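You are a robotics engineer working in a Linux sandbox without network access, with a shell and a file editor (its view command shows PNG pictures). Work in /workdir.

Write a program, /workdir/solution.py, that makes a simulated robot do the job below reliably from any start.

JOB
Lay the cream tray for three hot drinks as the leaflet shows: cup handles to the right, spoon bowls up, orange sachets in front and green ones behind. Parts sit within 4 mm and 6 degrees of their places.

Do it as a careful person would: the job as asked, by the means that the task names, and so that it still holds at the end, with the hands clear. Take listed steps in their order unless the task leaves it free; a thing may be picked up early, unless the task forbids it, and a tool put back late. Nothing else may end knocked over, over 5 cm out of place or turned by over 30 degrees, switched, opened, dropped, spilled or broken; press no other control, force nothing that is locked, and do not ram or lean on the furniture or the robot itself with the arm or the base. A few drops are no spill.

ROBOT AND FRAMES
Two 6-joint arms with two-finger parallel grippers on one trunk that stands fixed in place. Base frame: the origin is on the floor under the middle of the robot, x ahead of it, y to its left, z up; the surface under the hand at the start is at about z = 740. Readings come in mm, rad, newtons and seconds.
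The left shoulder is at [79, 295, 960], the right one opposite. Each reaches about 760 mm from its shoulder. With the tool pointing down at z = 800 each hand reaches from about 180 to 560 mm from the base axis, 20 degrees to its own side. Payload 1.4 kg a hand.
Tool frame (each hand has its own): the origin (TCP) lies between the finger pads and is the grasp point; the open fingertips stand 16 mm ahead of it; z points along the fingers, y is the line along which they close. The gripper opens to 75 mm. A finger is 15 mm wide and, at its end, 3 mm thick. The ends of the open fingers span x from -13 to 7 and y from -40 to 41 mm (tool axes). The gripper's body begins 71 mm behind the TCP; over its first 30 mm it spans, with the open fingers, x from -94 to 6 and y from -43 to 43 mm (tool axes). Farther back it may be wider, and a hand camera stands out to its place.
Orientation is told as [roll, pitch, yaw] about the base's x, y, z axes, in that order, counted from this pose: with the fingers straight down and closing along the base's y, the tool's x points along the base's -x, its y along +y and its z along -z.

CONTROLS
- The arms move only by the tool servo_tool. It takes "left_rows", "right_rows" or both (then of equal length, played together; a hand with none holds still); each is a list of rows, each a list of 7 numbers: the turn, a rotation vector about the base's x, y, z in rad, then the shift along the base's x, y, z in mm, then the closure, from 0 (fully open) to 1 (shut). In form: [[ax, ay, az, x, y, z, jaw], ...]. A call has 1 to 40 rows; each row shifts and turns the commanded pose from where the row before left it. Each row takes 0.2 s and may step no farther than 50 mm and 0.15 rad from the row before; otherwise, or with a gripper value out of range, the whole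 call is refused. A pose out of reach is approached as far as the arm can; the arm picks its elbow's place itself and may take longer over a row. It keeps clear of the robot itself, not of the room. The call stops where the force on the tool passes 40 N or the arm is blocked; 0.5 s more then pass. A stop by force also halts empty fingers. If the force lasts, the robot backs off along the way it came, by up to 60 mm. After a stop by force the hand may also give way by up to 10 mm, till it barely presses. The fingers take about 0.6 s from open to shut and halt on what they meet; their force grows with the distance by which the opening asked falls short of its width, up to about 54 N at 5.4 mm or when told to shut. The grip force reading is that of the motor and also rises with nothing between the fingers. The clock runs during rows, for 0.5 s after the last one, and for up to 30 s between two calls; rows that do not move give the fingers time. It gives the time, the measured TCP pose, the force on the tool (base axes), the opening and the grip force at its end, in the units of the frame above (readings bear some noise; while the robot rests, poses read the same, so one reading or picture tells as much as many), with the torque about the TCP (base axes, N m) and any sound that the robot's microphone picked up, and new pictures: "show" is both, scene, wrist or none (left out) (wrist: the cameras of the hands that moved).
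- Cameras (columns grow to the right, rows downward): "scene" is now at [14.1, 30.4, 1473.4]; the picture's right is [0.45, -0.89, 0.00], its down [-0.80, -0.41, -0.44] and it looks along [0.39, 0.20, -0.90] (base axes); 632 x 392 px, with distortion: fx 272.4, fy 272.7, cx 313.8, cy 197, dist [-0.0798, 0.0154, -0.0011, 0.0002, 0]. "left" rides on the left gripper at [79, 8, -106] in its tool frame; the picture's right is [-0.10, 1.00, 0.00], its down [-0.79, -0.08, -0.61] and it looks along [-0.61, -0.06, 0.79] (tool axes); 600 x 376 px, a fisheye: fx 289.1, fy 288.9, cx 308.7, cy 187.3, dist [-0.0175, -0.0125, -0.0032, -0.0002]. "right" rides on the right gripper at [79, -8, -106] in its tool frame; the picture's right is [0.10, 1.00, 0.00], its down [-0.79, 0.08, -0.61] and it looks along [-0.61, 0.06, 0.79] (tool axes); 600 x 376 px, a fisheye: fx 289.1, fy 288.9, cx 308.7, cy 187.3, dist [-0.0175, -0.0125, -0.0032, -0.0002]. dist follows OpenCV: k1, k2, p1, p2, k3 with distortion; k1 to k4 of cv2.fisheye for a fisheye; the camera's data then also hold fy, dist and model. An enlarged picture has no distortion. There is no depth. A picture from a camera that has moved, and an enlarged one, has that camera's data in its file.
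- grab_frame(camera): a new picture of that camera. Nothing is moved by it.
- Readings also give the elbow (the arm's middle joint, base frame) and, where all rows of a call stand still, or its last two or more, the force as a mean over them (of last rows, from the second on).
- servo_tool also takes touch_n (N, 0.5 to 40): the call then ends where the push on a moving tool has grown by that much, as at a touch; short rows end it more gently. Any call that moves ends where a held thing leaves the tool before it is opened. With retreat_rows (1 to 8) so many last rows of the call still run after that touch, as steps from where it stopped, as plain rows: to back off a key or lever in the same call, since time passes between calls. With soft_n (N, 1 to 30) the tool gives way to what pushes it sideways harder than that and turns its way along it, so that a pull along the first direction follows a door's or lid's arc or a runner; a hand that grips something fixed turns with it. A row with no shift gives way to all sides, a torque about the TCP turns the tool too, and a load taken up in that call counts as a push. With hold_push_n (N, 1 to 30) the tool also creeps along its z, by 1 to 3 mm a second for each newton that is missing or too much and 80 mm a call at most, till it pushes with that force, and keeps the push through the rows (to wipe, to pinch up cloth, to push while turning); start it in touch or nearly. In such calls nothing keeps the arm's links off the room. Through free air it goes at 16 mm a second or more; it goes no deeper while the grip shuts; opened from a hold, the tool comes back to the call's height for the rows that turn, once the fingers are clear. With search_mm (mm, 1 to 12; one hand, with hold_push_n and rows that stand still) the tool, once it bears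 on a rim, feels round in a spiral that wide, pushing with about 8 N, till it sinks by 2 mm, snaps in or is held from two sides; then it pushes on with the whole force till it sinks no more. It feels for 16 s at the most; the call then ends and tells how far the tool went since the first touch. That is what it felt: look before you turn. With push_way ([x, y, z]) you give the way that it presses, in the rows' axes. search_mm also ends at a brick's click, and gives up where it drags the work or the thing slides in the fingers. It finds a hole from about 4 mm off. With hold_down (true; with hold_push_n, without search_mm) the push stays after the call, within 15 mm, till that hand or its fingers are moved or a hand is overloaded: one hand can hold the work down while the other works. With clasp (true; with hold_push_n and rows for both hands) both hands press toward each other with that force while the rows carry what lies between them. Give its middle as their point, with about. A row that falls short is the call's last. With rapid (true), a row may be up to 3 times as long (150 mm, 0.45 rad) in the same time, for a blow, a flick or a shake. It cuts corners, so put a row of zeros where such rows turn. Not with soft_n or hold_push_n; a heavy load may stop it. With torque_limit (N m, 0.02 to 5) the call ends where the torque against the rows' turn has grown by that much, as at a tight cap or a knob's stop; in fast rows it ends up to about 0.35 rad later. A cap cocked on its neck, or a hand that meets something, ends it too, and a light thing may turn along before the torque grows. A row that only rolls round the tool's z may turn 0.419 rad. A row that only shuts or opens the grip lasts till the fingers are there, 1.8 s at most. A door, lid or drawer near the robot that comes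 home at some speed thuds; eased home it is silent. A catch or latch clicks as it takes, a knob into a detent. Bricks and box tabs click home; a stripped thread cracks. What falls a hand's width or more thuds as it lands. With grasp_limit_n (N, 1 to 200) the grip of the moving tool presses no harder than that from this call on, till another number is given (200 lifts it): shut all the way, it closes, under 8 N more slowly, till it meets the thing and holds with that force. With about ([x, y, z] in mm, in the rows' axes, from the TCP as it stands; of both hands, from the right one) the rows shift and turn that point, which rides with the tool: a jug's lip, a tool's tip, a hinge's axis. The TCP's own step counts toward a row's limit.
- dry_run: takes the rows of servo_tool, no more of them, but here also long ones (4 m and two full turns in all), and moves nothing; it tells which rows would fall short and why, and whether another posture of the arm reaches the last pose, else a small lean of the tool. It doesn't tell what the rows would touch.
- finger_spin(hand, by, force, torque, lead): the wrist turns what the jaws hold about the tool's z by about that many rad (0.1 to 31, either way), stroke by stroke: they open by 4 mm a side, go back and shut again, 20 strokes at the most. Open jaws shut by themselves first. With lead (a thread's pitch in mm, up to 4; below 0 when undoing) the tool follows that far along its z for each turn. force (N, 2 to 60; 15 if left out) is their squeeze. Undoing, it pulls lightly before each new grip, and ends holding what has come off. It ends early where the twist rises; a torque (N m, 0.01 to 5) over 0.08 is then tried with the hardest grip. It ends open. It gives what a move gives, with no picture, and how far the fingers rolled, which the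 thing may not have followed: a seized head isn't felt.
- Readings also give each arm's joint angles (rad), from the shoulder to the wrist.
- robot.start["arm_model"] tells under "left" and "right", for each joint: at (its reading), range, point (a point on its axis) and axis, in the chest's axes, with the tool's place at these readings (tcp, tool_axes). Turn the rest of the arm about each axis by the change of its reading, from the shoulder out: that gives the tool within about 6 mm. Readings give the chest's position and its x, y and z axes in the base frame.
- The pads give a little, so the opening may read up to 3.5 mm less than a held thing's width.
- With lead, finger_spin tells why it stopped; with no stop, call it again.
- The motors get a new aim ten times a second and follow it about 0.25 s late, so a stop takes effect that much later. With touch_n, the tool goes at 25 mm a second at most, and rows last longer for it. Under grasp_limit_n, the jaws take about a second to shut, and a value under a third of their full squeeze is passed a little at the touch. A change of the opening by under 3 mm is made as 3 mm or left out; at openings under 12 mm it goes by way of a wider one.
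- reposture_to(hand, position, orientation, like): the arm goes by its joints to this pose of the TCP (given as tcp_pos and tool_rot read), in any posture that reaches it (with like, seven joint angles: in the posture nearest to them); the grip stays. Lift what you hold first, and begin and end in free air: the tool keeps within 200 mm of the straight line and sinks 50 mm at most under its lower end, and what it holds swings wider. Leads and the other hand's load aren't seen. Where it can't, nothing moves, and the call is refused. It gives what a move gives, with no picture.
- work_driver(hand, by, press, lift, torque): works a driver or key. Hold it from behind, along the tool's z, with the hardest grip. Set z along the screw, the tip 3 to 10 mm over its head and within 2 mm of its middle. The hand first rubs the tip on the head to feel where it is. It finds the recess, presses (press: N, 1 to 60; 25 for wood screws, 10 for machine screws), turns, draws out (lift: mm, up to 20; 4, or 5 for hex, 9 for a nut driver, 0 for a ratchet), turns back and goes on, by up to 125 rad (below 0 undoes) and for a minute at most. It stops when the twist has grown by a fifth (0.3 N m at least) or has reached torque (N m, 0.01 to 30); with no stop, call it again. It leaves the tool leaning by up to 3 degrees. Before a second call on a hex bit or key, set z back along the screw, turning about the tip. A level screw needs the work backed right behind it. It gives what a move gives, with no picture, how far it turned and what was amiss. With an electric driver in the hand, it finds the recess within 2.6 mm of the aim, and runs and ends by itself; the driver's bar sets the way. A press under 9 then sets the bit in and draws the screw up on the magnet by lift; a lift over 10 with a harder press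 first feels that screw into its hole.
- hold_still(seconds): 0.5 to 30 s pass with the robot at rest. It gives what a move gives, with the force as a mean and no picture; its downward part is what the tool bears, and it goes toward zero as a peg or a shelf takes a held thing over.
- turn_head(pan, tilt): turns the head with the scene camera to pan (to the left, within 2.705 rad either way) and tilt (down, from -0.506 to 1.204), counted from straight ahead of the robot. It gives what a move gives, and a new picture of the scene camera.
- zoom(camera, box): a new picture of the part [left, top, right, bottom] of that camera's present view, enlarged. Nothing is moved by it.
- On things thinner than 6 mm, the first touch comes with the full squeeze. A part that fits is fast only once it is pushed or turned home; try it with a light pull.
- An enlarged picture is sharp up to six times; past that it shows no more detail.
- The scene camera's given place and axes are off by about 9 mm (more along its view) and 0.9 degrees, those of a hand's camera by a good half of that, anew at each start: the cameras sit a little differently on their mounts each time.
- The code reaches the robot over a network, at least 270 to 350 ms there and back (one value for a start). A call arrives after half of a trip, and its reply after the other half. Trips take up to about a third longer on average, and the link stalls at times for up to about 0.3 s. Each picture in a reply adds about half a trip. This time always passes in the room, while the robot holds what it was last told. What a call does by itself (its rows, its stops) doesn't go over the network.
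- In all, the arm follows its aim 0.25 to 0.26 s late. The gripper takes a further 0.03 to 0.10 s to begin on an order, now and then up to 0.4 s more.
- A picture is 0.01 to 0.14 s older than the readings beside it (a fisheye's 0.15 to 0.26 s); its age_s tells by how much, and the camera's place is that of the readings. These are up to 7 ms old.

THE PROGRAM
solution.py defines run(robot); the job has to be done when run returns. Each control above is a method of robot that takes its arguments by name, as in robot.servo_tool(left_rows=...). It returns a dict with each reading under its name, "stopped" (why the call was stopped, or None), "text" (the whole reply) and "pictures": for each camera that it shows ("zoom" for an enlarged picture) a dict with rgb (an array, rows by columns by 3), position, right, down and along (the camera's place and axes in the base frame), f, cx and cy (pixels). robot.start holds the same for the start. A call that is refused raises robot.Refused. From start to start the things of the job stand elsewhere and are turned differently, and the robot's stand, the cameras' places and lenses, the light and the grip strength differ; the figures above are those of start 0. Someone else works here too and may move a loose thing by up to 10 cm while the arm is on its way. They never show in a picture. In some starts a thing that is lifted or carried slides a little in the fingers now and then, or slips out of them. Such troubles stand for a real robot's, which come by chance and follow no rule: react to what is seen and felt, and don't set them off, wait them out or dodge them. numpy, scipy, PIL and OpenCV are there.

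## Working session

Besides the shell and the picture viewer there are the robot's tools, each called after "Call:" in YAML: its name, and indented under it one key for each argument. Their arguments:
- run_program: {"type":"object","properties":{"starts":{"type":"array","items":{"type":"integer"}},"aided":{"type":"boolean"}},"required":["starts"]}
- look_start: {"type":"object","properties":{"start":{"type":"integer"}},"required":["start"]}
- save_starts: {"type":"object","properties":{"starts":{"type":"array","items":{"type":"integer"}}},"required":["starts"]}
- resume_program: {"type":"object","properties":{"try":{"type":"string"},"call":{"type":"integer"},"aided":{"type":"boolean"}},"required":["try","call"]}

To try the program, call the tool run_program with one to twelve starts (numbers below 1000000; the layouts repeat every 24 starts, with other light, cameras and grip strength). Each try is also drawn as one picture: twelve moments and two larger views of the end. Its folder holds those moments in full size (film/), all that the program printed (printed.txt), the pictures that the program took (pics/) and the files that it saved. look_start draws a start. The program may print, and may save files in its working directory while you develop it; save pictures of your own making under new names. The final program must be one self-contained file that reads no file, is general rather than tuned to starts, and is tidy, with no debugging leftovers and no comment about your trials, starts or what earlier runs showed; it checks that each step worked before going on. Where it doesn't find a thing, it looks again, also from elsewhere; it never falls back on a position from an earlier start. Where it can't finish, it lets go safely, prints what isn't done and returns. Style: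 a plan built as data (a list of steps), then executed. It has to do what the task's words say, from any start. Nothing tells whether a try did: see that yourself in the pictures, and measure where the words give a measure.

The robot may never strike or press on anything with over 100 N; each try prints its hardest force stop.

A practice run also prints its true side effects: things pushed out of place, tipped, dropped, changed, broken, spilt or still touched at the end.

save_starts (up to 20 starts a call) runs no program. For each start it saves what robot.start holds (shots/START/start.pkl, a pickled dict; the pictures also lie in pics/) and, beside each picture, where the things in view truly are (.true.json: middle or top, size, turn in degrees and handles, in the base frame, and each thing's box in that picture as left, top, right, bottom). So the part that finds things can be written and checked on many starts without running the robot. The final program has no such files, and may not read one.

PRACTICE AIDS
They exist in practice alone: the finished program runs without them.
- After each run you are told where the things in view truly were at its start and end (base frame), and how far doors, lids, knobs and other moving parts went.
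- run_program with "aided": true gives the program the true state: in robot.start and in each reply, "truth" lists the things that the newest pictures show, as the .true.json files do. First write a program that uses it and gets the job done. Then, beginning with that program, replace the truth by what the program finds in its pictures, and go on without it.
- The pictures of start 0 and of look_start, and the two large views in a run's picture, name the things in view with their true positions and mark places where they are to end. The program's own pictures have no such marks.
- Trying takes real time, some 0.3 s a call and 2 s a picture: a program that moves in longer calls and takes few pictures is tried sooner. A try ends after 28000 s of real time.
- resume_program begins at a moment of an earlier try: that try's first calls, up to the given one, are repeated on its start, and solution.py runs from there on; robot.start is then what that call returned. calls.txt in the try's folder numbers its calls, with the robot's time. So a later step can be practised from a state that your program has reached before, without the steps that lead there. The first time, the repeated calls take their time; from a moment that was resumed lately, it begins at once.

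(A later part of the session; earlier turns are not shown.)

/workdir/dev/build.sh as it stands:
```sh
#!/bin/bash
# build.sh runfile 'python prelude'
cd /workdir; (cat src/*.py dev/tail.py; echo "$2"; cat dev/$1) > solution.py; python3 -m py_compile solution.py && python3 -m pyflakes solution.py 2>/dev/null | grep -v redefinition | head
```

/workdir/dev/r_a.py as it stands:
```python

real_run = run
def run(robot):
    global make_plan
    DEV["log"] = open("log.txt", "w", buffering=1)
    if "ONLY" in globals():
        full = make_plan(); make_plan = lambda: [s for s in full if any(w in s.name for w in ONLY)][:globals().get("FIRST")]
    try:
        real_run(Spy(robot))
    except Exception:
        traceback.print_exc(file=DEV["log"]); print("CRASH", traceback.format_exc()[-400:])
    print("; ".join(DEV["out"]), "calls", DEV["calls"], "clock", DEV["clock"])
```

```bash
cd /workdir; cat dev/tail.py; awk 'length>120' src/*.py | wc -l;  awk 'length>130' src/*.py | wc -l; awk 'length>140' src/*.py | wc -l; python3 -c "import black" ; python3 -c "import yapf"; python3 -c "import autopep8"; python3 -c "import vulture"; python3 --version
```

```text
import pickle, time, traceback, sys
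np.set_printoptions(precision=1, suppress=True, linewidth=200, floatmode="fixed")
REC, DEV = [], dict(log=sys.stdout, truth={}, calls=0, clock=0, doubts=[], out=[], job=None, forces=[])
def say(*w): print(*[round(x, 2) if isinstance(x, float) else x for x in w], file=DEV["log"])
def fmt(v): return " ".join("%.1f" % x for x in v)
def short(t): return t.name[0] + t.name.split()[-1][:3]
def true_local(thing):
    """true pose of the thing's box centre in the true tray frame: x y z yaw tilt"""
    T = DEV["truth"].get("list") or []
    tr = [x for x in T if "tray" in x["name"]]
    if not tr or not DEV["job"]: return ""
    F = inverse(upright(*tr[0]["centre"][:2], 749, tr[0]["yaw"] + 90)); mine = apply(inverse(DEV["job"].world.tray.pose), thing.middle)
    c = [x for x in T if thing.name in x["name"]]
    if not c: return ""
    x = min(c, key=lambda x: norm(apply(F, x["centre"]) - mine))
    return "TRUE " + fmt([*apply(F, x["centre"]), x["yaw"] - tr[0]["yaw"], x["tilt"]])
def believed(thing):
    T = inverse(DEV["job"].world.tray.pose) @ thing.pose
    return "mine " + fmt([*apply(T, thing.shape.middle), yaw_of(T), tilt_of(T)])
def note(*words):
    k = words[0]
    if k == "doubt":
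        DEV["doubts"].append(words[1:]); return
    if DEV["doubts"]:
        say("doubts", *[f"{n[0]}{n.split()[-1][:3]} {q:.2f}/{s:.0f}" for n, q, s in DEV["doubts"] if q < 0.62]); DEV["doubts"].clear()
    if k == "look":
        _, arm, fit, things, n = words
        say(f"L{len(REC)+1:03d}{'!'*(n-1)} c{DEV['calls']} cam[{fmt(fit.x[:6])}]", *[f"{short(t)} {fit.support(t):.2f}/{fit.seen(t):.0f} [{fmt(d)}]" for t, d in zip(things, fit.x[6:].reshape(-1, 6))],
            *[f"tray {fit.support(t):.2f}/{fit.seen(t):.0f}" for t in fit.tally if t.name == "tray"])
    elif k == "job": DEV["job"] = words[1]
    elif k == "end": dump(words[1], "end")
    elif k == "measure":
        _, t, fit = words; say(f"measure L{len(REC)+1:03d}", t.name, f"{fit.support(t):.2f}/{fit.seen(t):.0f}", believed(t), true_local(t))
    elif k == "inspect":
        for t in [words[1], *words[2]]: say(f"inspect L{len(REC):03d}", t.name, *words[3:], believed(t), true_local(t))
    elif k == "collect":
        J = DEV["job"]; n = DEV["n"] = DEV.get("n", 0) + 1; dump(J, f"c{n:02d}")
        pickle.dump(dict(views=[dict({a: b for a, b in v.__dict__.items() if a not in ("arm", "gradients", "rgb")}, rgb=v.rgb.astype(np.uint8), arm=v.arm and v.arm.name) for v in words[2]],
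                         truth=DEV["truth"].get("list"), width=J.arms[0].width), open(f"v{n:02d}.pkl", "wb")); say("collect", n)
    elif k == "  turn":
        t = [t for t in DEV["job"].world.things if t.name == "holder"][0]; say(*words[:-1], believed(t), true_local(t))
    elif k == "placed":
        _, place, t = words; e = place.error(t); say("placed", t.name, "%.1f/%.1f" % e, believed(t), true_local(t)); DEV["out"].append("%s %.1f/%.1f" % (short(t), *e))
    elif k == "  lower":
        s = words[-1].support
        say(*words[:-1], *([believed(s), true_local(s)] if isinstance(s.shape, Holder) else []))
    elif k == "=====":
        if len(REC) and not DEV.get("surveyed"): DEV["surveyed"] = 1; dump(DEV["job"], "survey")
        say(*words, "call", DEV["calls"], "clock", DEV["clock"], "cpu", round(time.process_time()))
    elif k.startswith("TROUBLE"):
        tb = traceback.extract_tb(words[1].__traceback__)
        say(k, repr(words[1]), "call", DEV["calls"], *[f"{f.name}:{f.lineno}" for f in tb]); DEV["out"].append(f"<{words[1]}>")
    elif k not in ("sighting", "purple", "green", "orange") or DEV.get("surveyed"):
        say(*words)
        if k in ("MOVED", "FOUND"): DEV["out"].append(f"<{k} {words[1]} {words[2] if k == 'FOUND' else ''}>")
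def record(world, view, extra, loose, poses):
    old = [t.local for t in loose]
    for t, T in sorted(zip(loose, poses), key=lambda e: e[0].level): t.pose = T
    ims = []
    for v in [view, *extra]:
        im = np.ascontiguousarray((255 * (v.rgb[..., ::-1] / 255) ** .75).astype(np.uint8))
        im = cv2.resize(im, None, fx=1.5, fy=1.5, interpolation=cv2.INTER_CUBIC)
        for t in loose:
            e = world.outline(v, t)
            if len(e) == 0: continue
            uv, n = edge_pixels(v, e.moved(t.pose)); gap, st = find_edges(v, uv, n, e.kind, 1.5)
            for u, g, k in zip(uv, gap, st):
                cv2.circle(im, tuple(np.round(((u + .5) * 1.5 - .5) * 16).astype(int)), 16, (255, 0, 255) if abs(g) < 1 and k > .02 else (0, 255, 255), -1, cv2.LINE_AA, 4)
        ims.append(im)
    for t, T in zip(loose, old): t.local = T
    REC.append(0)
    for k, im in enumerate(ims): cv2.imwrite(f"look{len(REC):03d}{'abcd'[k]}.jpg", im, [cv2.IMWRITE_JPEG_QUALITY, 88])
def dump(job, name):
    W = job.world; np.save("forces.npy", np.array(DEV["forces"]))
    if W.scene is None: return
    pickle.dump(dict(things=[(t.name, type(t.shape).__name__, t.colour, t.pose, t.covariance) for t in W.things], scene=W.scene.pose, whites={(k.name if k else None): v for k, v in W.whites.items()},
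                     supports=[W.things.index(t.support) if t.support else None for t in W.things],
                     arms=[(a.errors, a.covariance, a.q) for a in W.arms]), open(name + ".pkl", "wb"))
class Spy:
    def __init__(self, robot): self.robot, self.start, self.Refused = robot, robot.start, robot.Refused
    def __getattr__(self, name):
        def call(**k):
            DEV["calls"] += 1
            for a in DEV["job"].arms if DEV["job"] and name == "servo_tool" and "DROP" in globals() else ():
                rows = k.get(a.name + "_rows")
                if rows and a.held and len(rows) > 12 and a.name == globals().get("DROPARM", a.name):
                    kind = a.held.name.split()[-1]; DEV["carry", kind] = n = DEV.get(("carry", kind), 0) + 1
                    if n in DROP.get(kind, ()):
                        rng = np.random.default_rng(int(abs(self.start["left_tcp_pos"][0]) * 10) + n); i = int(rng.uniform(0, 1) * (len(rows) - 4)) + 1
                        k[a.name + "_rows"] = rows = rows[:i] + [[0.0] * 6 + [max(0.0, 1 - (a.width + 6) / 75)]] * 2 + [[0.0] * 6 + [1.0]] * 5
                        k[a.name + "_rows"] = rows[-40:]; say("INJECTED DROP", kind, i)
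            r = getattr(self.robot, name)(**k)
            if r.get("truth") and any("tray" in x["name"] for x in r["truth"]): DEV["truth"]["list"] = r["truth"]
            DEV["clock"] = r.get("clock", DEV["clock"])
            for h in ("left", "right"):
                if name == "servo_tool" and h + "_rows" in k:
                    q = r[h + "_joint angles"]; DEV["forces"].append((DEV["calls"], h == "left", *q, *r[h + "_wrist_force"]))
            extra = [l for l in r.get("text", "").splitlines() if any(w in l.lower() for w in ("sound", "heard", "thud", "click"))]
            if extra: say("  SOUND", DEV["calls"], *extra)
            return r
        return call
54
10
1
Python 3.13.15Traceback (most recent call last):
  File "<string>", line 1, in <module>
    import black
ModuleNotFoundError: No module named 'black'
Traceback (most recent call last):
  File "<string>", line 1, in <module>
    import yapf
ModuleNotFoundError: No module named 'yapf'
Traceback (most recent call last):
  File "<string>", line 1, in <module>
    import autopep8
ModuleNotFoundError: No module named 'autopep8'
Traceback (most recent call last):
  File "<string>", line 1, in <module>
    import vulture
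ModuleNotFoundError: No module named 'vulture'
```

```bash
cd /workdir; dev/build.sh r_a.py ''
```

```text
(no output)
```

Call:
run_program:
  starts: [200,202,205,207]

```text
start 200: the program ran to its end; ended at 2671 s after 1379 calls; force stops 0; side effects: none; picture: runs/042_start200/film.png
truly, at the start (base frame, mm): cream guest tray middle [412.0, 152.0, 768.0], turned -90.0 degrees; red saucer middle [366.0, 695.0, 750.0], turned -51.0 degrees; red cup middle [359.0, -113.0, 775.0], turned 60.0 degrees; green saucer middle [453.0, 488.0, 759.0], turned 173.0 degrees; green cup middle [284.0, -245.0, 775.0], turned 50.0 degrees; blue saucer middle [257.0, 437.0, 759.0], turned -90.0 degrees; blue cup middle [260.0, -118.0, 775.0], turned 10.0 degrees; small mesh holder middle [651.0, 488.0, 776.0], turned 13.0 degrees; little spoon middle [437.0, -280.0, 814.0], turned -90.0 degrees; little spoon middle [479.0, -280.0, 814.0], turned -90.0 degrees; little spoon middle [521.0, -280.0, 814.0], turned -90.0 degrees; green sachet middle [491.0, -195.0, 794.0], turned -90.0 degrees; green sachet middle [464.0, -125.0, 794.0], turned -90.0 degrees; purple sachet middle [518.0, -125.0, 794.0], turned -90.0 degrees; purple sachet middle [464.0, -195.0, 794.0], turned -90.0 degrees; orange sachet middle [518.0, -195.0, 794.0], turned -90.0 degrees
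truly, at the end (base frame, mm): cream guest tray middle [413.0, 152.0, 768.0], turned -90.0 degrees; red saucer middle [350.0, 279.0, 763.0], turned -139.0 degrees; red cup middle [351.0, 267.0, 784.0], turned -91.0 degrees; green saucer middle [351.0, 152.0, 763.0], turned 98.0 degrees; green cup middle [349.0, 141.0, 784.0], turned -90.0 degrees; blue saucer middle [351.0, 24.0, 763.0], turned -107.0 degrees; blue cup middle [350.0, 11.0, 784.0], turned -92.0 degrees; small mesh holder middle [483.0, 301.0, 789.0], turned 31.0 degrees; little spoon middle [503.0, 301.0, 818.0], turned -89.0 degrees; little spoon middle [472.0, 318.0, 818.0], turned 32.0 degrees; little spoon middle [475.0, 283.0, 818.0], turned 151.0 degrees; green sachet middle [511.0, 207.0, 795.0], turned -90.0 degrees; green sachet middle [511.0, 138.0, 795.0], turned -90.0 degrees; purple sachet middle [484.0, 139.0, 795.0], turned -90.0 degrees; purple sachet middle [484.0, 208.0, 795.0], turned -89.0 degrees; orange sachet middle [457.0, 208.0, 795.0], turned -90.0 degrees
gsac 0.1/0.2; psac 0.6/0.8; osac 0.2/0.5; gsac 1.3/1.4; gsac 0.3/0.4; psac 0.5/0.9; osac 1.2/1.5; osac 0.1/0.6; hhol 0.9/1.4; sspo 1.5/3.9; sspo 0.4/1.5; sspo 0.9/0.9; sspo 1.9/2.0; wjar 0.8/0.0; yjar 1.1/0.0; wlid 0.8/0.0; ylid 0.2/0.0; bsau 1.0/0.0; gsau 0.5/0.0; rsau 1.1/0.0; rcup 1.4/0.2; gcup 2.0/0.4; bcup 1.3/2.0 calls 1379 clock 2663.3

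start 202: the program ran to its end; ended at 2644 s after 1207 calls; force stops 0; side effects: dt honey lid on the floor; picture: runs/042_start202/film.png
truly, at the start (base frame, mm): cream guest tray middle [470.0, 170.0, 768.0], turned -90.0 degrees; red saucer middle [428.0, 638.0, 757.0], turned 84.0 degrees; red cup middle [416.0, -95.0, 775.0], turned 60.0 degrees; green saucer middle [535.0, 460.0, 759.0], turned -90.0 degrees; green cup middle [316.0, -218.0, 775.0], turned -15.0 degrees; blue saucer middle [315.0, 455.0, 759.0], turned -90.0 degrees; blue cup middle [317.0, -100.0, 775.0], turned 10.0 degrees; small mesh holder middle [721.0, 485.0, 776.0], turned -98.0 degrees; little spoon middle [493.0, -262.0, 814.0], turned -90.0 degrees; little spoon middle [535.0, -262.0, 814.0], turned -90.0 degrees; little spoon middle [577.0, -262.0, 814.0], turned -90.0 degrees; green sachet middle [548.0, -177.0, 794.0], turned -90.0 degrees; green sachet middle [521.0, -107.0, 794.0], turned -90.0 degrees; purple sachet middle [575.0, -107.0, 794.0], turned -90.0 degrees; purple sachet middle [521.0, -177.0, 794.0], turned -90.0 degrees; orange sachet middle [575.0, -177.0, 794.0], turned -90.0 degrees
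truly, at the end (base frame, mm): cream guest tray middle [468.0, 169.0, 768.0], turned -90.0 degrees; red saucer middle [428.0, 640.0, 757.0], turned 84.0 degrees; red cup middle [416.0, -95.0, 775.0], turned 60.0 degrees; green saucer middle [535.0, 460.0, 759.0], turned -90.0 degrees; green cup middle [316.0, -218.0, 775.0], turned -15.0 degrees; blue saucer middle [315.0, 455.0, 759.0], turned -90.0 degrees; blue cup middle [317.0, -100.0, 775.0], turned 10.0 degrees; small mesh holder middle [538.0, 318.0, 789.0], turned -90.0 degrees; little spoon middle [557.0, 322.0, 818.0], turned 5.0 degrees; little spoon middle [527.0, 301.0, 818.0], turned 153.0 degrees; little spoon middle [527.0, 336.0, 818.0], turned 31.0 degrees; green sachet middle [567.0, 225.0, 795.0], turned -90.0 degrees; green sachet middle [567.0, 156.0, 795.0], turned -90.0 degrees; purple sachet middle [539.0, 225.0, 795.0], turned -90.0 degrees; purple sachet middle [540.0, 156.0, 795.0], turned -90.0 degrees; orange sachet middle [512.0, 225.0, 795.0], turned -90.0 degrees
Not done: spoon on the holder
Not done: spoon on the holder
Not done: white jar on the tray
Not done: yellow jar on the tray
Not done: white lid on the white jar
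Not done: yellow lid on the yellow jar
Not done: blue saucer on the tray
Not done: green saucer on the tray
Not done: red saucer on the tray
Not done: red cup on the red saucer
Not done: green cup on the green saucer
Not done: blue cup on the blue saucer
gsac 0.4/0.3; psac 0.2/0.4; osac 0.2/0.6; gsac 0.6/0.6; gsac 0.1/0.4; psac 0.4/0.5; osac 0.9/0.9; osac 0.1/0.6; hhol 1.8/0.6; sspo 2.8/3.6; sspo 1.4/1.7; sspo 0.6/1.3; sspo 0.4/2.5; sspo 2.0/2.1; hhol 0.9/0.2; <the left hand did not get the spoon>; <MOVED spoon >; <FOUND spoon True>; <the right hand did not get the spoon>; <MOVED yellow lid >; <FOUND yellow lid False>; <FOUND spoon True>; <FOUND yellow lid False>; <FOUND spoon True>; <FOUND spoon True>; <FOUND spoon True>; <there is no way to bring the spoon to its place> calls 1207 clock 2642.4

start 205: the program ran to its end; ended at 3620 s after 1871 calls; force stops 0; side effects: none; picture: runs/042_start205/film.png
truly, at the start (base frame, mm): cream guest tray middle [470.0, 120.0, 768.0], turned -90.0 degrees; red saucer middle [410.0, 515.0, 759.0], turned -90.0 degrees; red cup middle [416.0, -145.0, 775.0], turned 60.0 degrees; green saucer middle [715.0, 418.0, 750.0], turned 171.0 degrees; green cup middle [316.0, -268.0, 775.0], turned -15.0 degrees; blue saucer middle [315.0, 405.0, 759.0], turned -90.0 degrees; blue cup middle [317.0, -150.0, 775.0], turned 10.0 degrees; small mesh holder middle [533.0, 592.0, 783.0], turned 5.0 degrees; little spoon middle [493.0, -312.0, 814.0], turned -90.0 degrees; little spoon middle [535.0, -312.0, 814.0], turned -90.0 degrees; little spoon middle [577.0, -312.0, 814.0], turned -90.0 degrees; green sachet middle [548.0, -227.0, 794.0], turned -90.0 degrees; green sachet middle [521.0, -157.0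, 794.0], turned -90.0 degrees; purple sachet middle [575.0, -157.0, 794.0], turned -90.0 degrees; purple sachet middle [521.0, -227.0, 794.0], turned -90.0 degrees; orange sachet middle [575.0, -227.0, 794.0], turned -90.0 degrees
truly, at the end (base frame, mm): cream guest tray middle [470.0, 120.0, 768.0], turned -90.0 degrees; red saucer middle [408.0, 248.0, 763.0], turned -123.0 degrees; red cup middle [408.0, 237.0, 784.0], turned -90.0 degrees; green saucer middle [408.0, 120.0, 763.0], turned 124.0 degrees; green cup middle [406.0, 108.0, 784.0], turned -91.0 degrees; blue saucer middle [408.0, -9.0, 763.0], turned -107.0 degrees; blue cup middle [407.0, -20.0, 784.0], turned -87.0 degrees; small mesh holder middle [541.0, 267.0, 789.0], turned -90.0 degrees; little spoon middle [560.0, 267.0, 818.0], turned -91.0 degrees; little spoon middle [531.0, 250.0, 818.0], turned 150.0 degrees; little spoon middle [531.0, 284.0, 818.0], turned 28.0 degrees; green sachet middle [569.0, 175.0, 795.0], turned -90.0 degrees; green sachet middle [568.0, 106.0, 795.0], turned -90.0 degrees; purple sachet middle [542.0, 175.0, 795.0], turned -90.0 degrees; purple sachet middle [542.0, 105.0, 795.0], turned -91.0 degrees; orange sachet middle [515.0, 103.0, 795.0], turned -90.0 degrees
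gsac 0.2/0.9; psac 0.3/0.7; osac 2.7/2.6; gsac 0.8/1.2; gsac 0.5/0.6; psac 1.1/1.3; psac 0.7/0.7; osac 0.8/1.0; osac 0.4/1.0; hhol 1.1/0.3; sspo 0.4/0.7; sspo 2.7/2.8; sspo 2.2/2.2; sspo 4.0/4.4; sspo 1.5/2.8; sspo 3.5/4.3; sspo 1.6/1.3; hhol 1.1/0.4; sspo 0.7/1.6; sspo 1.6/1.5; sspo 0.7/1.2; wjar 0.7/0.0; yjar 1.0/0.0; <the white lid is not where it should be>; <FOUND white lid True>; wlid 0.5/0.0; ylid 1.0/0.0; bsau 1.0/0.0; gsau 0.7/0.0; rsau 0.8/0.0; rcup 0.9/0.2; gcup 1.8/0.2; bcup 1.1/3.3 calls 1871 clock 3610.0

start 207: the program ran to its end; ended at 2493 s after 1314 calls; force stops 0; side effects: none; picture: runs/042_start207/film.png
truly, at the start (base frame, mm): cream guest tray middle [420.0, 270.0, 768.0], turned -90.0 degrees; red saucer middle [388.0, 711.0, 759.0], turned -53.0 degrees; red cup middle [366.0, 5.0, 775.0], turned 60.0 degrees; green saucer middle [485.0, 560.0, 759.0], turned -90.0 degrees; green cup middle [263.0, -137.0, 775.0], turned -69.0 degrees; blue saucer middle [265.0, 555.0, 759.0], turned -90.0 degrees; blue cup middle [267.0, 0.0, 775.0], turned 10.0 degrees; small mesh holder middle [588.0, 730.0, 781.0], turned -1.0 degrees; little spoon middle [443.0, -162.0, 814.0], turned -90.0 degrees; little spoon middle [485.0, -162.0, 814.0], turned -90.0 degrees; little spoon middle [527.0, -162.0, 814.0], turned -90.0 degrees; green sachet middle [498.0, -77.0, 794.0], turned -90.0 degrees; green sachet middle [471.0, -7.0, 794.0], turned -90.0 degrees; purple sachet middle [525.0, -7.0, 794.0], turned -90.0 degrees; purple sachet middle [471.0, -77.0, 794.0], turned -90.0 degrees; orange sachet middle [525.0, -77.0, 794.0], turned -90.0 degrees
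truly, at the end (base frame, mm): cream guest tray middle [420.0, 270.0, 768.0], turned -90.0 degrees; red saucer middle [358.0, 398.0, 763.0], turned -128.0 degrees; red cup middle [359.0, 385.0, 784.0], turned -90.0 degrees; green saucer middle [358.0, 270.0, 763.0], turned 180.0 degrees; green cup middle [359.0, 259.0, 784.0], turned -92.0 degrees; blue saucer middle [358.0, 142.0, 763.0], turned -135.0 degrees; blue cup middle [359.0, 131.0, 784.0], turned -88.0 degrees; small mesh holder middle [493.0, 420.0, 789.0], turned 29.0 degrees; little spoon middle [512.0, 419.0, 818.0], turned -88.0 degrees; little spoon middle [482.0, 402.0, 818.0], turned 150.0 degrees; little spoon middle [483.0, 438.0, 818.0], turned 27.0 degrees; green sachet middle [520.0, 326.0, 795.0], turned -90.0 degrees; green sachet middle [519.0, 256.0, 795.0], turned -90.0 degrees; purple sachet middle [492.0, 325.0, 795.0], turned -90.0 degrees; purple sachet middle [492.0, 256.0, 795.0], turned -90.0 degrees; orange sachet middle [465.0, 327.0, 795.0], turned -90.0 degrees
gsac 0.3/0.1; psac 0.5/0.7; osac 0.7/0.6; gsac 0.6/0.6; psac 0.0/0.8; osac 0.9/1.2; hhol 1.6/0.6; sspo 0.9/1.6; sspo 1.1/1.5; sspo 1.8/1.7; sspo 0.4/0.6; wjar 1.0/0.0; yjar 0.7/0.0; wlid 0.9/0.0; ylid 0.6/0.0; bsau 1.5/0.0; gsau 0.3/0.0; rsau 0.1/0.0; rcup 1.3/0.1; gcup 1.1/2.3; bcup 1.4/2.1 calls 1314 clock 2484.3
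```

```bash
cd /workdir; grep -n "=====\|TROUBLE\|route\|placed\|FOUND\|MOVED\|SOUND" runs/042_start202/log.txt | cut -c1-200 | tail -60
```

```text
89:===== orange sachet 1 call 174 clock 359.3 cpu 46
90:route orange sachet 10.4 left True False
112:placed orange sachet 0.2/0.6 mine 45.3 -14.2 45.6 0.4 0.4 
116:===== green sachet 1 call 238 clock 476.8 cpu 54
117:route green sachet 12.8 right False False
139:placed green sachet 0.6/0.6 mine 51.2 -275.6 44.4 -1.1 0.6 
143:===== green sachet 2 call 298 clock 588.1 cpu 64
144:route green sachet 5.3 left True False
166:placed green sachet 0.1/0.4 mine 99.2 56.0 45.6 0.2 0.3 
170:===== purple sachet 1 call 360 clock 704.7 cpu 72
171:route purple sachet 14.5 left True False
193:placed purple sachet 0.4/0.5 mine 72.2 55.7 45.6 0.4 0.3 
197:===== orange sachet 1 call 419 clock 817.3 cpu 78
198:route orange sachet 17.9 right False False
220:placed orange sachet 0.9/0.9 mine 41.7 -276.3 44.1 -1.8 0.9 
224:===== orange sachet 2 call 474 clock 921.3 cpu 86
225:route orange sachet 7.3 left True False
247:placed orange sachet 0.1/0.6 mine 45.4 55.9 45.6 0.3 0.6 
251:===== holder 1 call 539 clock 1044.0 cpu 94
252:route holder 4.2 left True False
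274:placed holder 1.8/0.6 mine 74.0 149.4 40.6 0.6 0.0 
278:===== spoon 1 call 588 clock 1129.9 cpu 101
279:route spoon 19.7 right True True
315:placed spoon 2.8/3.6 mine 88.7 147.9 69.0 2.9 2.0 
325:===== spoon 2 call 697 clock 1366.5 cpu 123
326:route spoon 1.5 left True A
338:placed spoon 1.4/1.7 mine 91.3 148.1 69.0 -3.1 0.8 
348:===== spoon 1 call 741 clock 1461.1 cpu 131
349:route spoon 14.9 right True True
385:placed spoon 0.6/1.3 mine 60.6 132.2 68.8 -122.5 1.0 
396:===== spoon 1 call 835 clock 1670.5 cpu 156
397:route spoon 25.5 right True True
433:placed spoon 0.4/2.5 mine 61.8 165.9 68.5 115.8 0.7 
445:===== spoon 2 call 927 clock 1865.4 cpu 177
446:route spoon 1.0 left True False
468:placed spoon 2.0/2.1 mine 63.6 136.1 68.9 -122.9 1.8 
480:===== holder 1 call 997 clock 2010.3 cpu 194
481:route holder 7.3 left True A
498:placed holder 0.9/0.2 mine 71.8 149.5 40.6 -0.2 0.0 
510:===== spoon 3 call 1045 clock 2112.1 cpu 202
511:route spoon 4.6 left True False
520:TROUBLE Trouble('the left hand did not get the spoon') call 1062 carry_out:2661 pick:2262 take:2244
532:MOVED spoon 0.47
536:FOUND spoon True [515.9 195.3 756.6] 89.05 [556.9 299.9 757.2]
538:===== spoon 4 call 1086 clock 2196.2 cpu 226
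545:route spoon 18.8 right True True
555:TROUBLE Trouble('the right hand did not get the spoon') call 1115 carry_out:2661 pick:2262 take:2244
556:  SOUND 1126 heard: thud
559:MOVED yellow lid 0.06
568:FOUND yellow lid False [    0.0     0.0 -3000.0] 0.0 [261.1 116.9 746.6]
571:FOUND spoon True [492.7 123.0 755.4] 89.83 [494.2 178.4 823.1]
581:FOUND yellow lid False [    0.0     0.0 -3000.0] 0.0 [261.1 116.9 746.6]
590:===== spoon 5 call 1158 clock 2414.0 cpu 295
599:FOUND spoon True [495.1 227.4 756.0] 89.94 [492.7 123.0 755.4]
600:===== spoon 6 call 1170 clock 2439.8 cpu 320
609:FOUND spoon True [491.7 108.8 756.7] 90.35 [495.1 227.4 756.0]
610:===== spoon 7 call 1182 clock 2493.5 cpu 345
619:FOUND spoon True [584.2  -0.7 756.2] 92.08 [491.7 108.8 756.7]
620:===== spoon 8 call 1194 clock 2545.8 cpu 368
630:TROUBLE again Trouble('there is no way to bring the spoon to its place') call 1205 attempt:2677 carry_out:2651 next_move:2644
```

View /workdir/runs/042_start202/film.png

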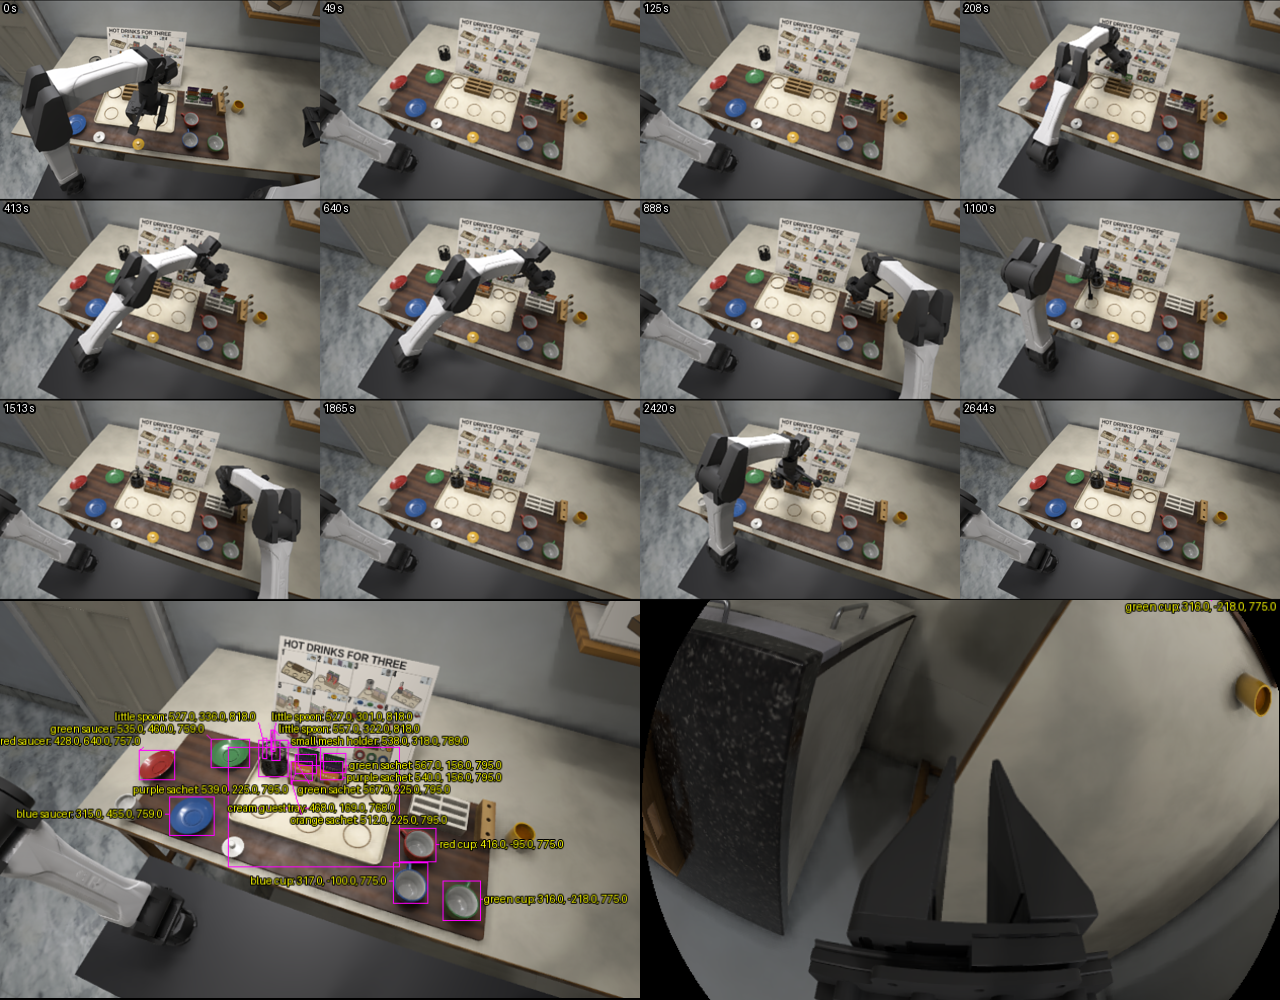

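```bash
cd /workdir; sed -n 440,600p runs/042_start202/log.txt | cut -c1-220
```

```text
measure L146 holder 0.71/404 mine 71.0 149.7 40.5 -1.6 0.0 
measure L146 spoon 0.84/100 mine 91.0 148.3 68.6 -2.5 1.2 
measure L146 spoon 0.73/106 mine 56.3 125.9 67.3 -106.9 11.6 
measure L146 spoon 0.85/110 mine 61.6 166.8 68.6 118.1 0.1 
doubts
===== spoon 2 call 927 clock 1865.4 cpu 177
route spoon 1.0 left True False
  way 1
L147! c930 cam[0.3 -1.0 0.1 -0.0 -0.0 -0.2] sspo 0.82/61 [1.8 0.8 0.1 -6.1 5.6 -8.6] hhol 0.87/275 [-0.3 -0.9 -0.0 -0.5 0.1 -1.8] tray 0.94/611
doubts
L148 c933 cam[0.5 0.3 -0.1 0.1 -0.0 0.0] sspo 0.82/39 [0.1 -0.3 0.1 0.2 -0.4 -0.2] hhol 0.77/144 [-0.1 0.0 0.1 0.0 0.0 1.2] tray 0.96/307
  approach [-4.9 -3.3  0.3 -0.9  0.8  0.9]
L149 c941 cam[-0.2 0.2 0.1 -0.0 0.0 -0.1] sspo 0.72/43 [-0.1 -0.1 -0.0 -0.1 -0.1 0.1] hhol 0.79/141 [0.1 -0.0 -0.0 0.0 0.0 -0.1] tray 0.96/289
  at [ 0.5  0.1 -0.1 -1.1 -0.2  1.6] [-0.9  0.6  0.7]
  width 4.5
L150 c951 cam[-0.0 -1.3 -0.3 -0.1 -0.0 0.0] sspo 0.98/43 [0.3 -0.0 0.1 -0.1 0.6 0.1] tray 0.98/299
  put cost 0.33 [0.3 inf inf inf]
  way 1 1.99 1.99
L151 c954 cam[0.7 0.4 0.1 0.1 -0.0 0.0] hhol 0.87/290 [0.5 0.6 0.4 -0.0 0.0 -0.5] sspo 0.96/82 [-0.0 0.2 -0.0 -0.1 0.8 0.2] tray 0.96/518
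  lower 82.0 [-4.8  2.6 -6.1 -0.2  0.4 -0.9] [-3.2 -0.6 -1.5] mine 71.9 150.5 41.0 -2.0 0.0 
doubts
L152 c961 cam[0.0 -0.2 0.3 0.0 0.0 -0.1] sspo 0.92/76 [0.0 0.1 0.1 -0.4 0.1 0.0] tray 0.97/570
  lower 59.8 [ 1.4 -0.9 -1.2 -0.0 -0.2  0.7] [-2.6 -0.3 -1.2] mine 72.2 150.7 40.9 -1.1 0.0 
  at rim [-0.4  0.3  0.1  0.1 -0.1  0.9]
L153 c977 cam[0.1 0.2 -0.0 0.0 -0.0 -0.1] sspo 0.94/17 [0.0 0.0 -0.0 -0.2 -0.1 0.3] tray 0.97/288
  lower 0 [-0.2  0.7 -3.2  0.2 -0.8  1.2] [0.7 0.2 1.8] mine 72.2 150.8 40.9 -1.4 0.0 
  released 24.0
L154 c986 cam[0.0 -0.1 -0.1 0.1 0.0 -0.0] sspo 0.93/85 [-0.0 0.1 0.0 -1.2 1.3 -0.1] tray 0.97/632
placed spoon 2.0/2.1 mine 63.6 136.1 68.9 -122.9 1.8 
  way 1
  way 1
L155! c989 cam[0.1 -0.6 0.0 -0.0 -0.0 -0.1] tray 0.97/160
  way 1
L156 c992 cam[0.5 -0.1 0.0 -0.0 -0.1 0.0] tray 0.94/333
  way 1
measure L157 holder 0.75/397 mine 72.3 150.7 40.9 -1.5 0.0 
measure L157 spoon 0.86/97 mine 92.2 149.9 69.1 -1.7 1.0 
measure L157 spoon 0.83/115 mine 63.3 136.1 68.9 -122.6 2.1 
measure L157 spoon 0.85/110 mine 62.5 167.9 68.8 119.0 0.5 
doubts
===== holder 1 call 997 clock 2010.3 cpu 194
route holder 7.3 left True A
  way 2
L158 c1001 cam[0.1 -0.0 0.8 0.1 -0.1 -0.0] hhol 0.85/74 [0.0 -0.0 -0.2 0.0 -0.0 0.5] tray 0.92/433
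doubts
L159 c1004 cam[-0.1 -0.1 -0.6 0.0 0.0 -0.0] hhol 0.98/44 [-0.1 0.2 0.0 0.0 0.0 0.3] tray 0.91/170
  approach [ 0.8  1.5 -0.1  0.3 -0.4  0.8]
L160 c1013 cam[-0.0 0.0 0.3 0.0 -0.0 -0.0] hhol 0.91/44 [-0.0 -0.0 -0.2 -0.0 0.0 -0.4] tray 0.88/98
  at [-0.5  0.6  0.7  0.1  0.0  0.5] [-1.0 -0.2  0.5]
  width 71.7
L161 c1015 cam[-0.0 0.0 -0.0 0.0 -0.0 -0.0] hhol 0.97/38 [0.2 -0.6 -0.0 0.2 0.2 -0.0] tray 0.88/96
  turn [ 0.3 -2.0  0.3 -0.0 -0.2  1.2] [-0.5  0.3  1.3] mine 72.0 150.7 40.3 -1.2 0.2 
L162 c1021 cam[-0.0 0.3 -0.2 0.0 0.0 -0.0] hhol 0.95/38 [0.1 -0.5 -0.3 0.2 0.4 -0.1] tray 0.88/96
  turn [-0.3 -1.0 -0.6 -0.8  0.3  0.3] [ 2.1  0.0 -0.1] mine 72.4 149.2 41.2 -0.3 0.9 
L163 c1024 cam[0.1 0.0 0.1 -0.0 0.0 0.0] hhol 0.87/39 [0.2 -0.5 -0.2 0.4 0.4 -0.1] tray 0.81/98
  turn [-0.2 -0.6 -0.2 -0.8  0.3  0.4] [1.4 0.4 0.1] mine 72.3 148.8 40.8 -0.4 0.9 
  released 24.0
L164 c1034 cam[0.2 0.1 -0.2 0.0 -0.0 -0.0] hhol 0.83/227 [-0.5 0.4 0.2 -0.4 0.2 0.2] tray 0.95/302
placed holder 0.9/0.2 mine 71.8 149.5 40.6 -0.2 0.0 
  way 2
  way 1
L165! c1037 cam[0.3 -0.7 0.0 -0.1 -0.0 -0.0] tray 0.96/160
  way 1
L166 c1040 cam[0.3 -0.1 0.1 -0.0 -0.0 0.0] tray 0.94/369
  way 1
measure L167 holder 0.75/399 mine 72.2 149.4 40.7 -0.7 0.0 
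measure L167 spoon 0.89/100 mine 91.6 148.9 69.1 -8.2 1.3 
measure L167 spoon 0.90/115 mine 61.9 132.3 69.0 -121.1 0.4 
measure L167 spoon 0.86/111 mine 61.6 166.2 68.9 119.9 0.8 
doubts
===== spoon 3 call 1045 clock 2112.1 cpu 202
route spoon 4.6 left True False
  way 1
L168 c1049 cam[-0.4 -1.5 0.1 -0.0 0.0 -0.1] sspo 0.80/74 [-0.0 0.1 -0.0 0.1 0.1 0.4] hhol 0.79/291 [0.1 0.1 -0.1 0.0 0.0 0.5] tray 0.95/439
doubts
L169 c1052 cam[-0.2 0.5 -0.1 0.1 0.0 -0.0] sspo 0.80/44 [-0.0 0.0 -0.0 0.0 -0.4 -0.0] hhol 0.69/157 [0.2 -0.2 0.0 0.0 0.0 -0.2] tray 0.96/194
  approach [-0.8 -0.7 -1.2  0.1 -0.5  0.0]
L170 c1059 cam[0.3 0.6 0.1 -0.0 0.0 -0.0] sspo 0.75/44 [-0.0 -0.1 -0.0 -0.2 -0.0 -0.0] hhol 0.72/155 [0.0 -0.1 0.0 0.0 -0.0 -0.3] tray 0.96/172
  at [-0.1 -0.3  0.8 -0.2 -0.6 -0.0] [-1.2  0.2 -0.2]
  width 0.0
TROUBLE Trouble('the left hand did not get the spoon') call 1062 carry_out:2661 pick:2262 take:2244
  way 1
  way 1
L171! c1073 cam[0.2 -0.8 0.1 -0.1 -0.0 -0.0] tray 0.96/157
  way 1
L172 c1076 cam[0.2 0.1 0.0 -0.0 -0.0 0.0] tray 0.93/348
  way 1
measure L173 holder 0.77/390 mine 70.6 148.7 40.8 0.2 0.0 
measure L173 spoon 0.53/99 mine 89.3 147.8 69.2 -1.2 0.9 
measure L173 spoon 0.88/119 mine 62.4 130.5 69.3 -117.4 2.0 
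measure L173 spoon 0.91/117 mine 59.3 165.8 68.9 121.0 1.3 
doubts sspo 0.45/31 sspo 0.47/30
MOVED spoon 0.47
  sought at spoon [559.6 299.1 756.8] 0.6
  sought at spoon [559.2 299.0 756.7] 0.56
sighting spoon [510.9 196.9 756.0] 90.0 0.85
FOUND spoon True [515.9 195.3 756.6] 89.05 [556.9 299.9 757.2]
doubts
===== spoon 4 call 1086 clock 2196.2 cpu 226
  way 1
L174! c1088 cam[0.0 -0.1 -0.1 0.0 -0.0 -0.0] tray 0.96/151
  way 1
L175 c1091 cam[0.2 0.1 0.1 0.1 -0.0 0.0] tray 0.94/305
  way 1
measure L176 spoon 0.60/255 mine 29.7 79.5 80.0 92.0 90.5 
route spoon 18.8 right True True
  way 2
L177!!! c1098 cam[0.1 0.8 -0.2 0.0 -0.0 -0.1] sspo 0.64/179 [-0.0 -0.1 -0.1 -0.4 0.1 0.1] tray 0.94/479
doubts
L178!!! c1101 cam[0.3 -0.3 -0.0 -0.0 -0.0 -0.1] sspo 0.58/73 [0.1 0.6 -2.8 -1.0 -1.1 0.1] tray 0.89/134
  approach [ 0.4  1.7 -6.6 -0.1  0.4  0.4]
L179! c1109 cam[0.2 0.1 0.1 -0.0 0.0 -0.0] sspo 0.66/90 [-0.2 5.9 -3.5 1.3 -1.0 -1.4] tray 0.80/91
  at [-0.6  0.5 -0.3 -0.8  0.8  0.3] [-3.3 -3.3  2.2]
  pressed [-0.1  0.0  7.2 -1.0 -1.1 -0.9] [-1.2 -3.6  1.5]
  width 0.0
TROUBLE Trouble('the right hand did not get the spoon') call 1115 carry_out:2661 pick:2262 take:2244
  SOUND 1126 heard: thud
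  way 2
doubts ylid 0.11/62 ylid 0.06/62
MOVED yellow lid 0.06
sighting yellow lid [536.0 -13.1 746.0] 0.0 0.44
sighting yellow lid [536.0  54.9 746.0] 0.0 0.12
sighting yellow lid [540.0 -13.1 744.0] 15.0 0.46
sighting yellow lid [268.0 214.9 744.0] 15.0 0.17
sighting yellow lid [540.0  54.9 744.0] 15.0 0.32
sighting yellow lid [ 540.0 -396.0  746.0] 0.0 0.0
sighting yellow lid [ 584.0 -296.0  746.0] 0.0 0.28
sighting yellow lid [ 540.0 -392.0  744.0] 15.0 0.04
FOUND yellow lid False [    0.0     0.0 -3000.0] 0.0 [261.1 116.9 746.6]
doubts
sighting spoon [496.2 127.4 756.0] 90.0 0.84
FOUND spoon True [492.7 123.0 755.4] 89.83 [494.2 178.4 823.1]
sighting yellow lid [536.0 -13.1 746.0] 0.0 0.32
sighting yellow lid [536.0  54.9 746.0] 0.0 0.24
sighting yellow lid [540.0 -13.1 744.0] 15.0 0.43
sighting yellow lid [268.0 214.9 744.0] 15.0 0.16
sighting yellow lid [540.0  50.9 744.0] 15.0 0.4
sighting yellow lid [268.0 170.9 744.0] 15.0 0.16
sighting yellow lid [ 540.0 -396.0  746.0] 0.0 0.0
sighting yellow lid [ 584.0 -296.0  746.0] 0.0 0.24
sighting yellow lid [ 540.0 -392.0  744.0] 15.0 0.04
FOUND yellow lid False [    0.0     0.0 -3000.0] 0.0 [261.1 116.9 746.6]
  way 1
sighting yellow lid [406.0  30.0 746.0] 0.0 0.56
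sighting yellow lid [302.0 370.0 746.0] 0.0 0.31
sighting yellow lid [290.0 370.0 744.0] 15.0 0.2
sighting yellow lid [406.0  30.0 744.0] 15.0 0.44
sighting yellow lid [442.0 394.0 744.0] 15.0 0.27
sighting yellow lid [410.0 162.0 744.0] 15.0 0.4
  way 1
===== spoon 5 call 1158 clock 2414.0 cpu 295
  way 1
L180 c1160 cam[1.0 -0.1 0.0 0.0 -0.1 -0.2] tray 0.94/231
  way 1
L181 c1163 cam[2.1 0.7 0.2 0.1 -0.1 -0.1] tray 0.96/315
  way 1
measure L182 spoon 0.61/144 mine -458.7 -168.6 -3688.0 1.8 0.0 
doubts ylid 0.00/16
sighting spoon [494.7 226.0 756.0] 90.0 0.87
FOUND spoon True [495.1 227.4 756.0] 89.94 [492.7 123.0 755.4]
===== spoon 6 call 1170 clock 2439.8 cpu 320
```

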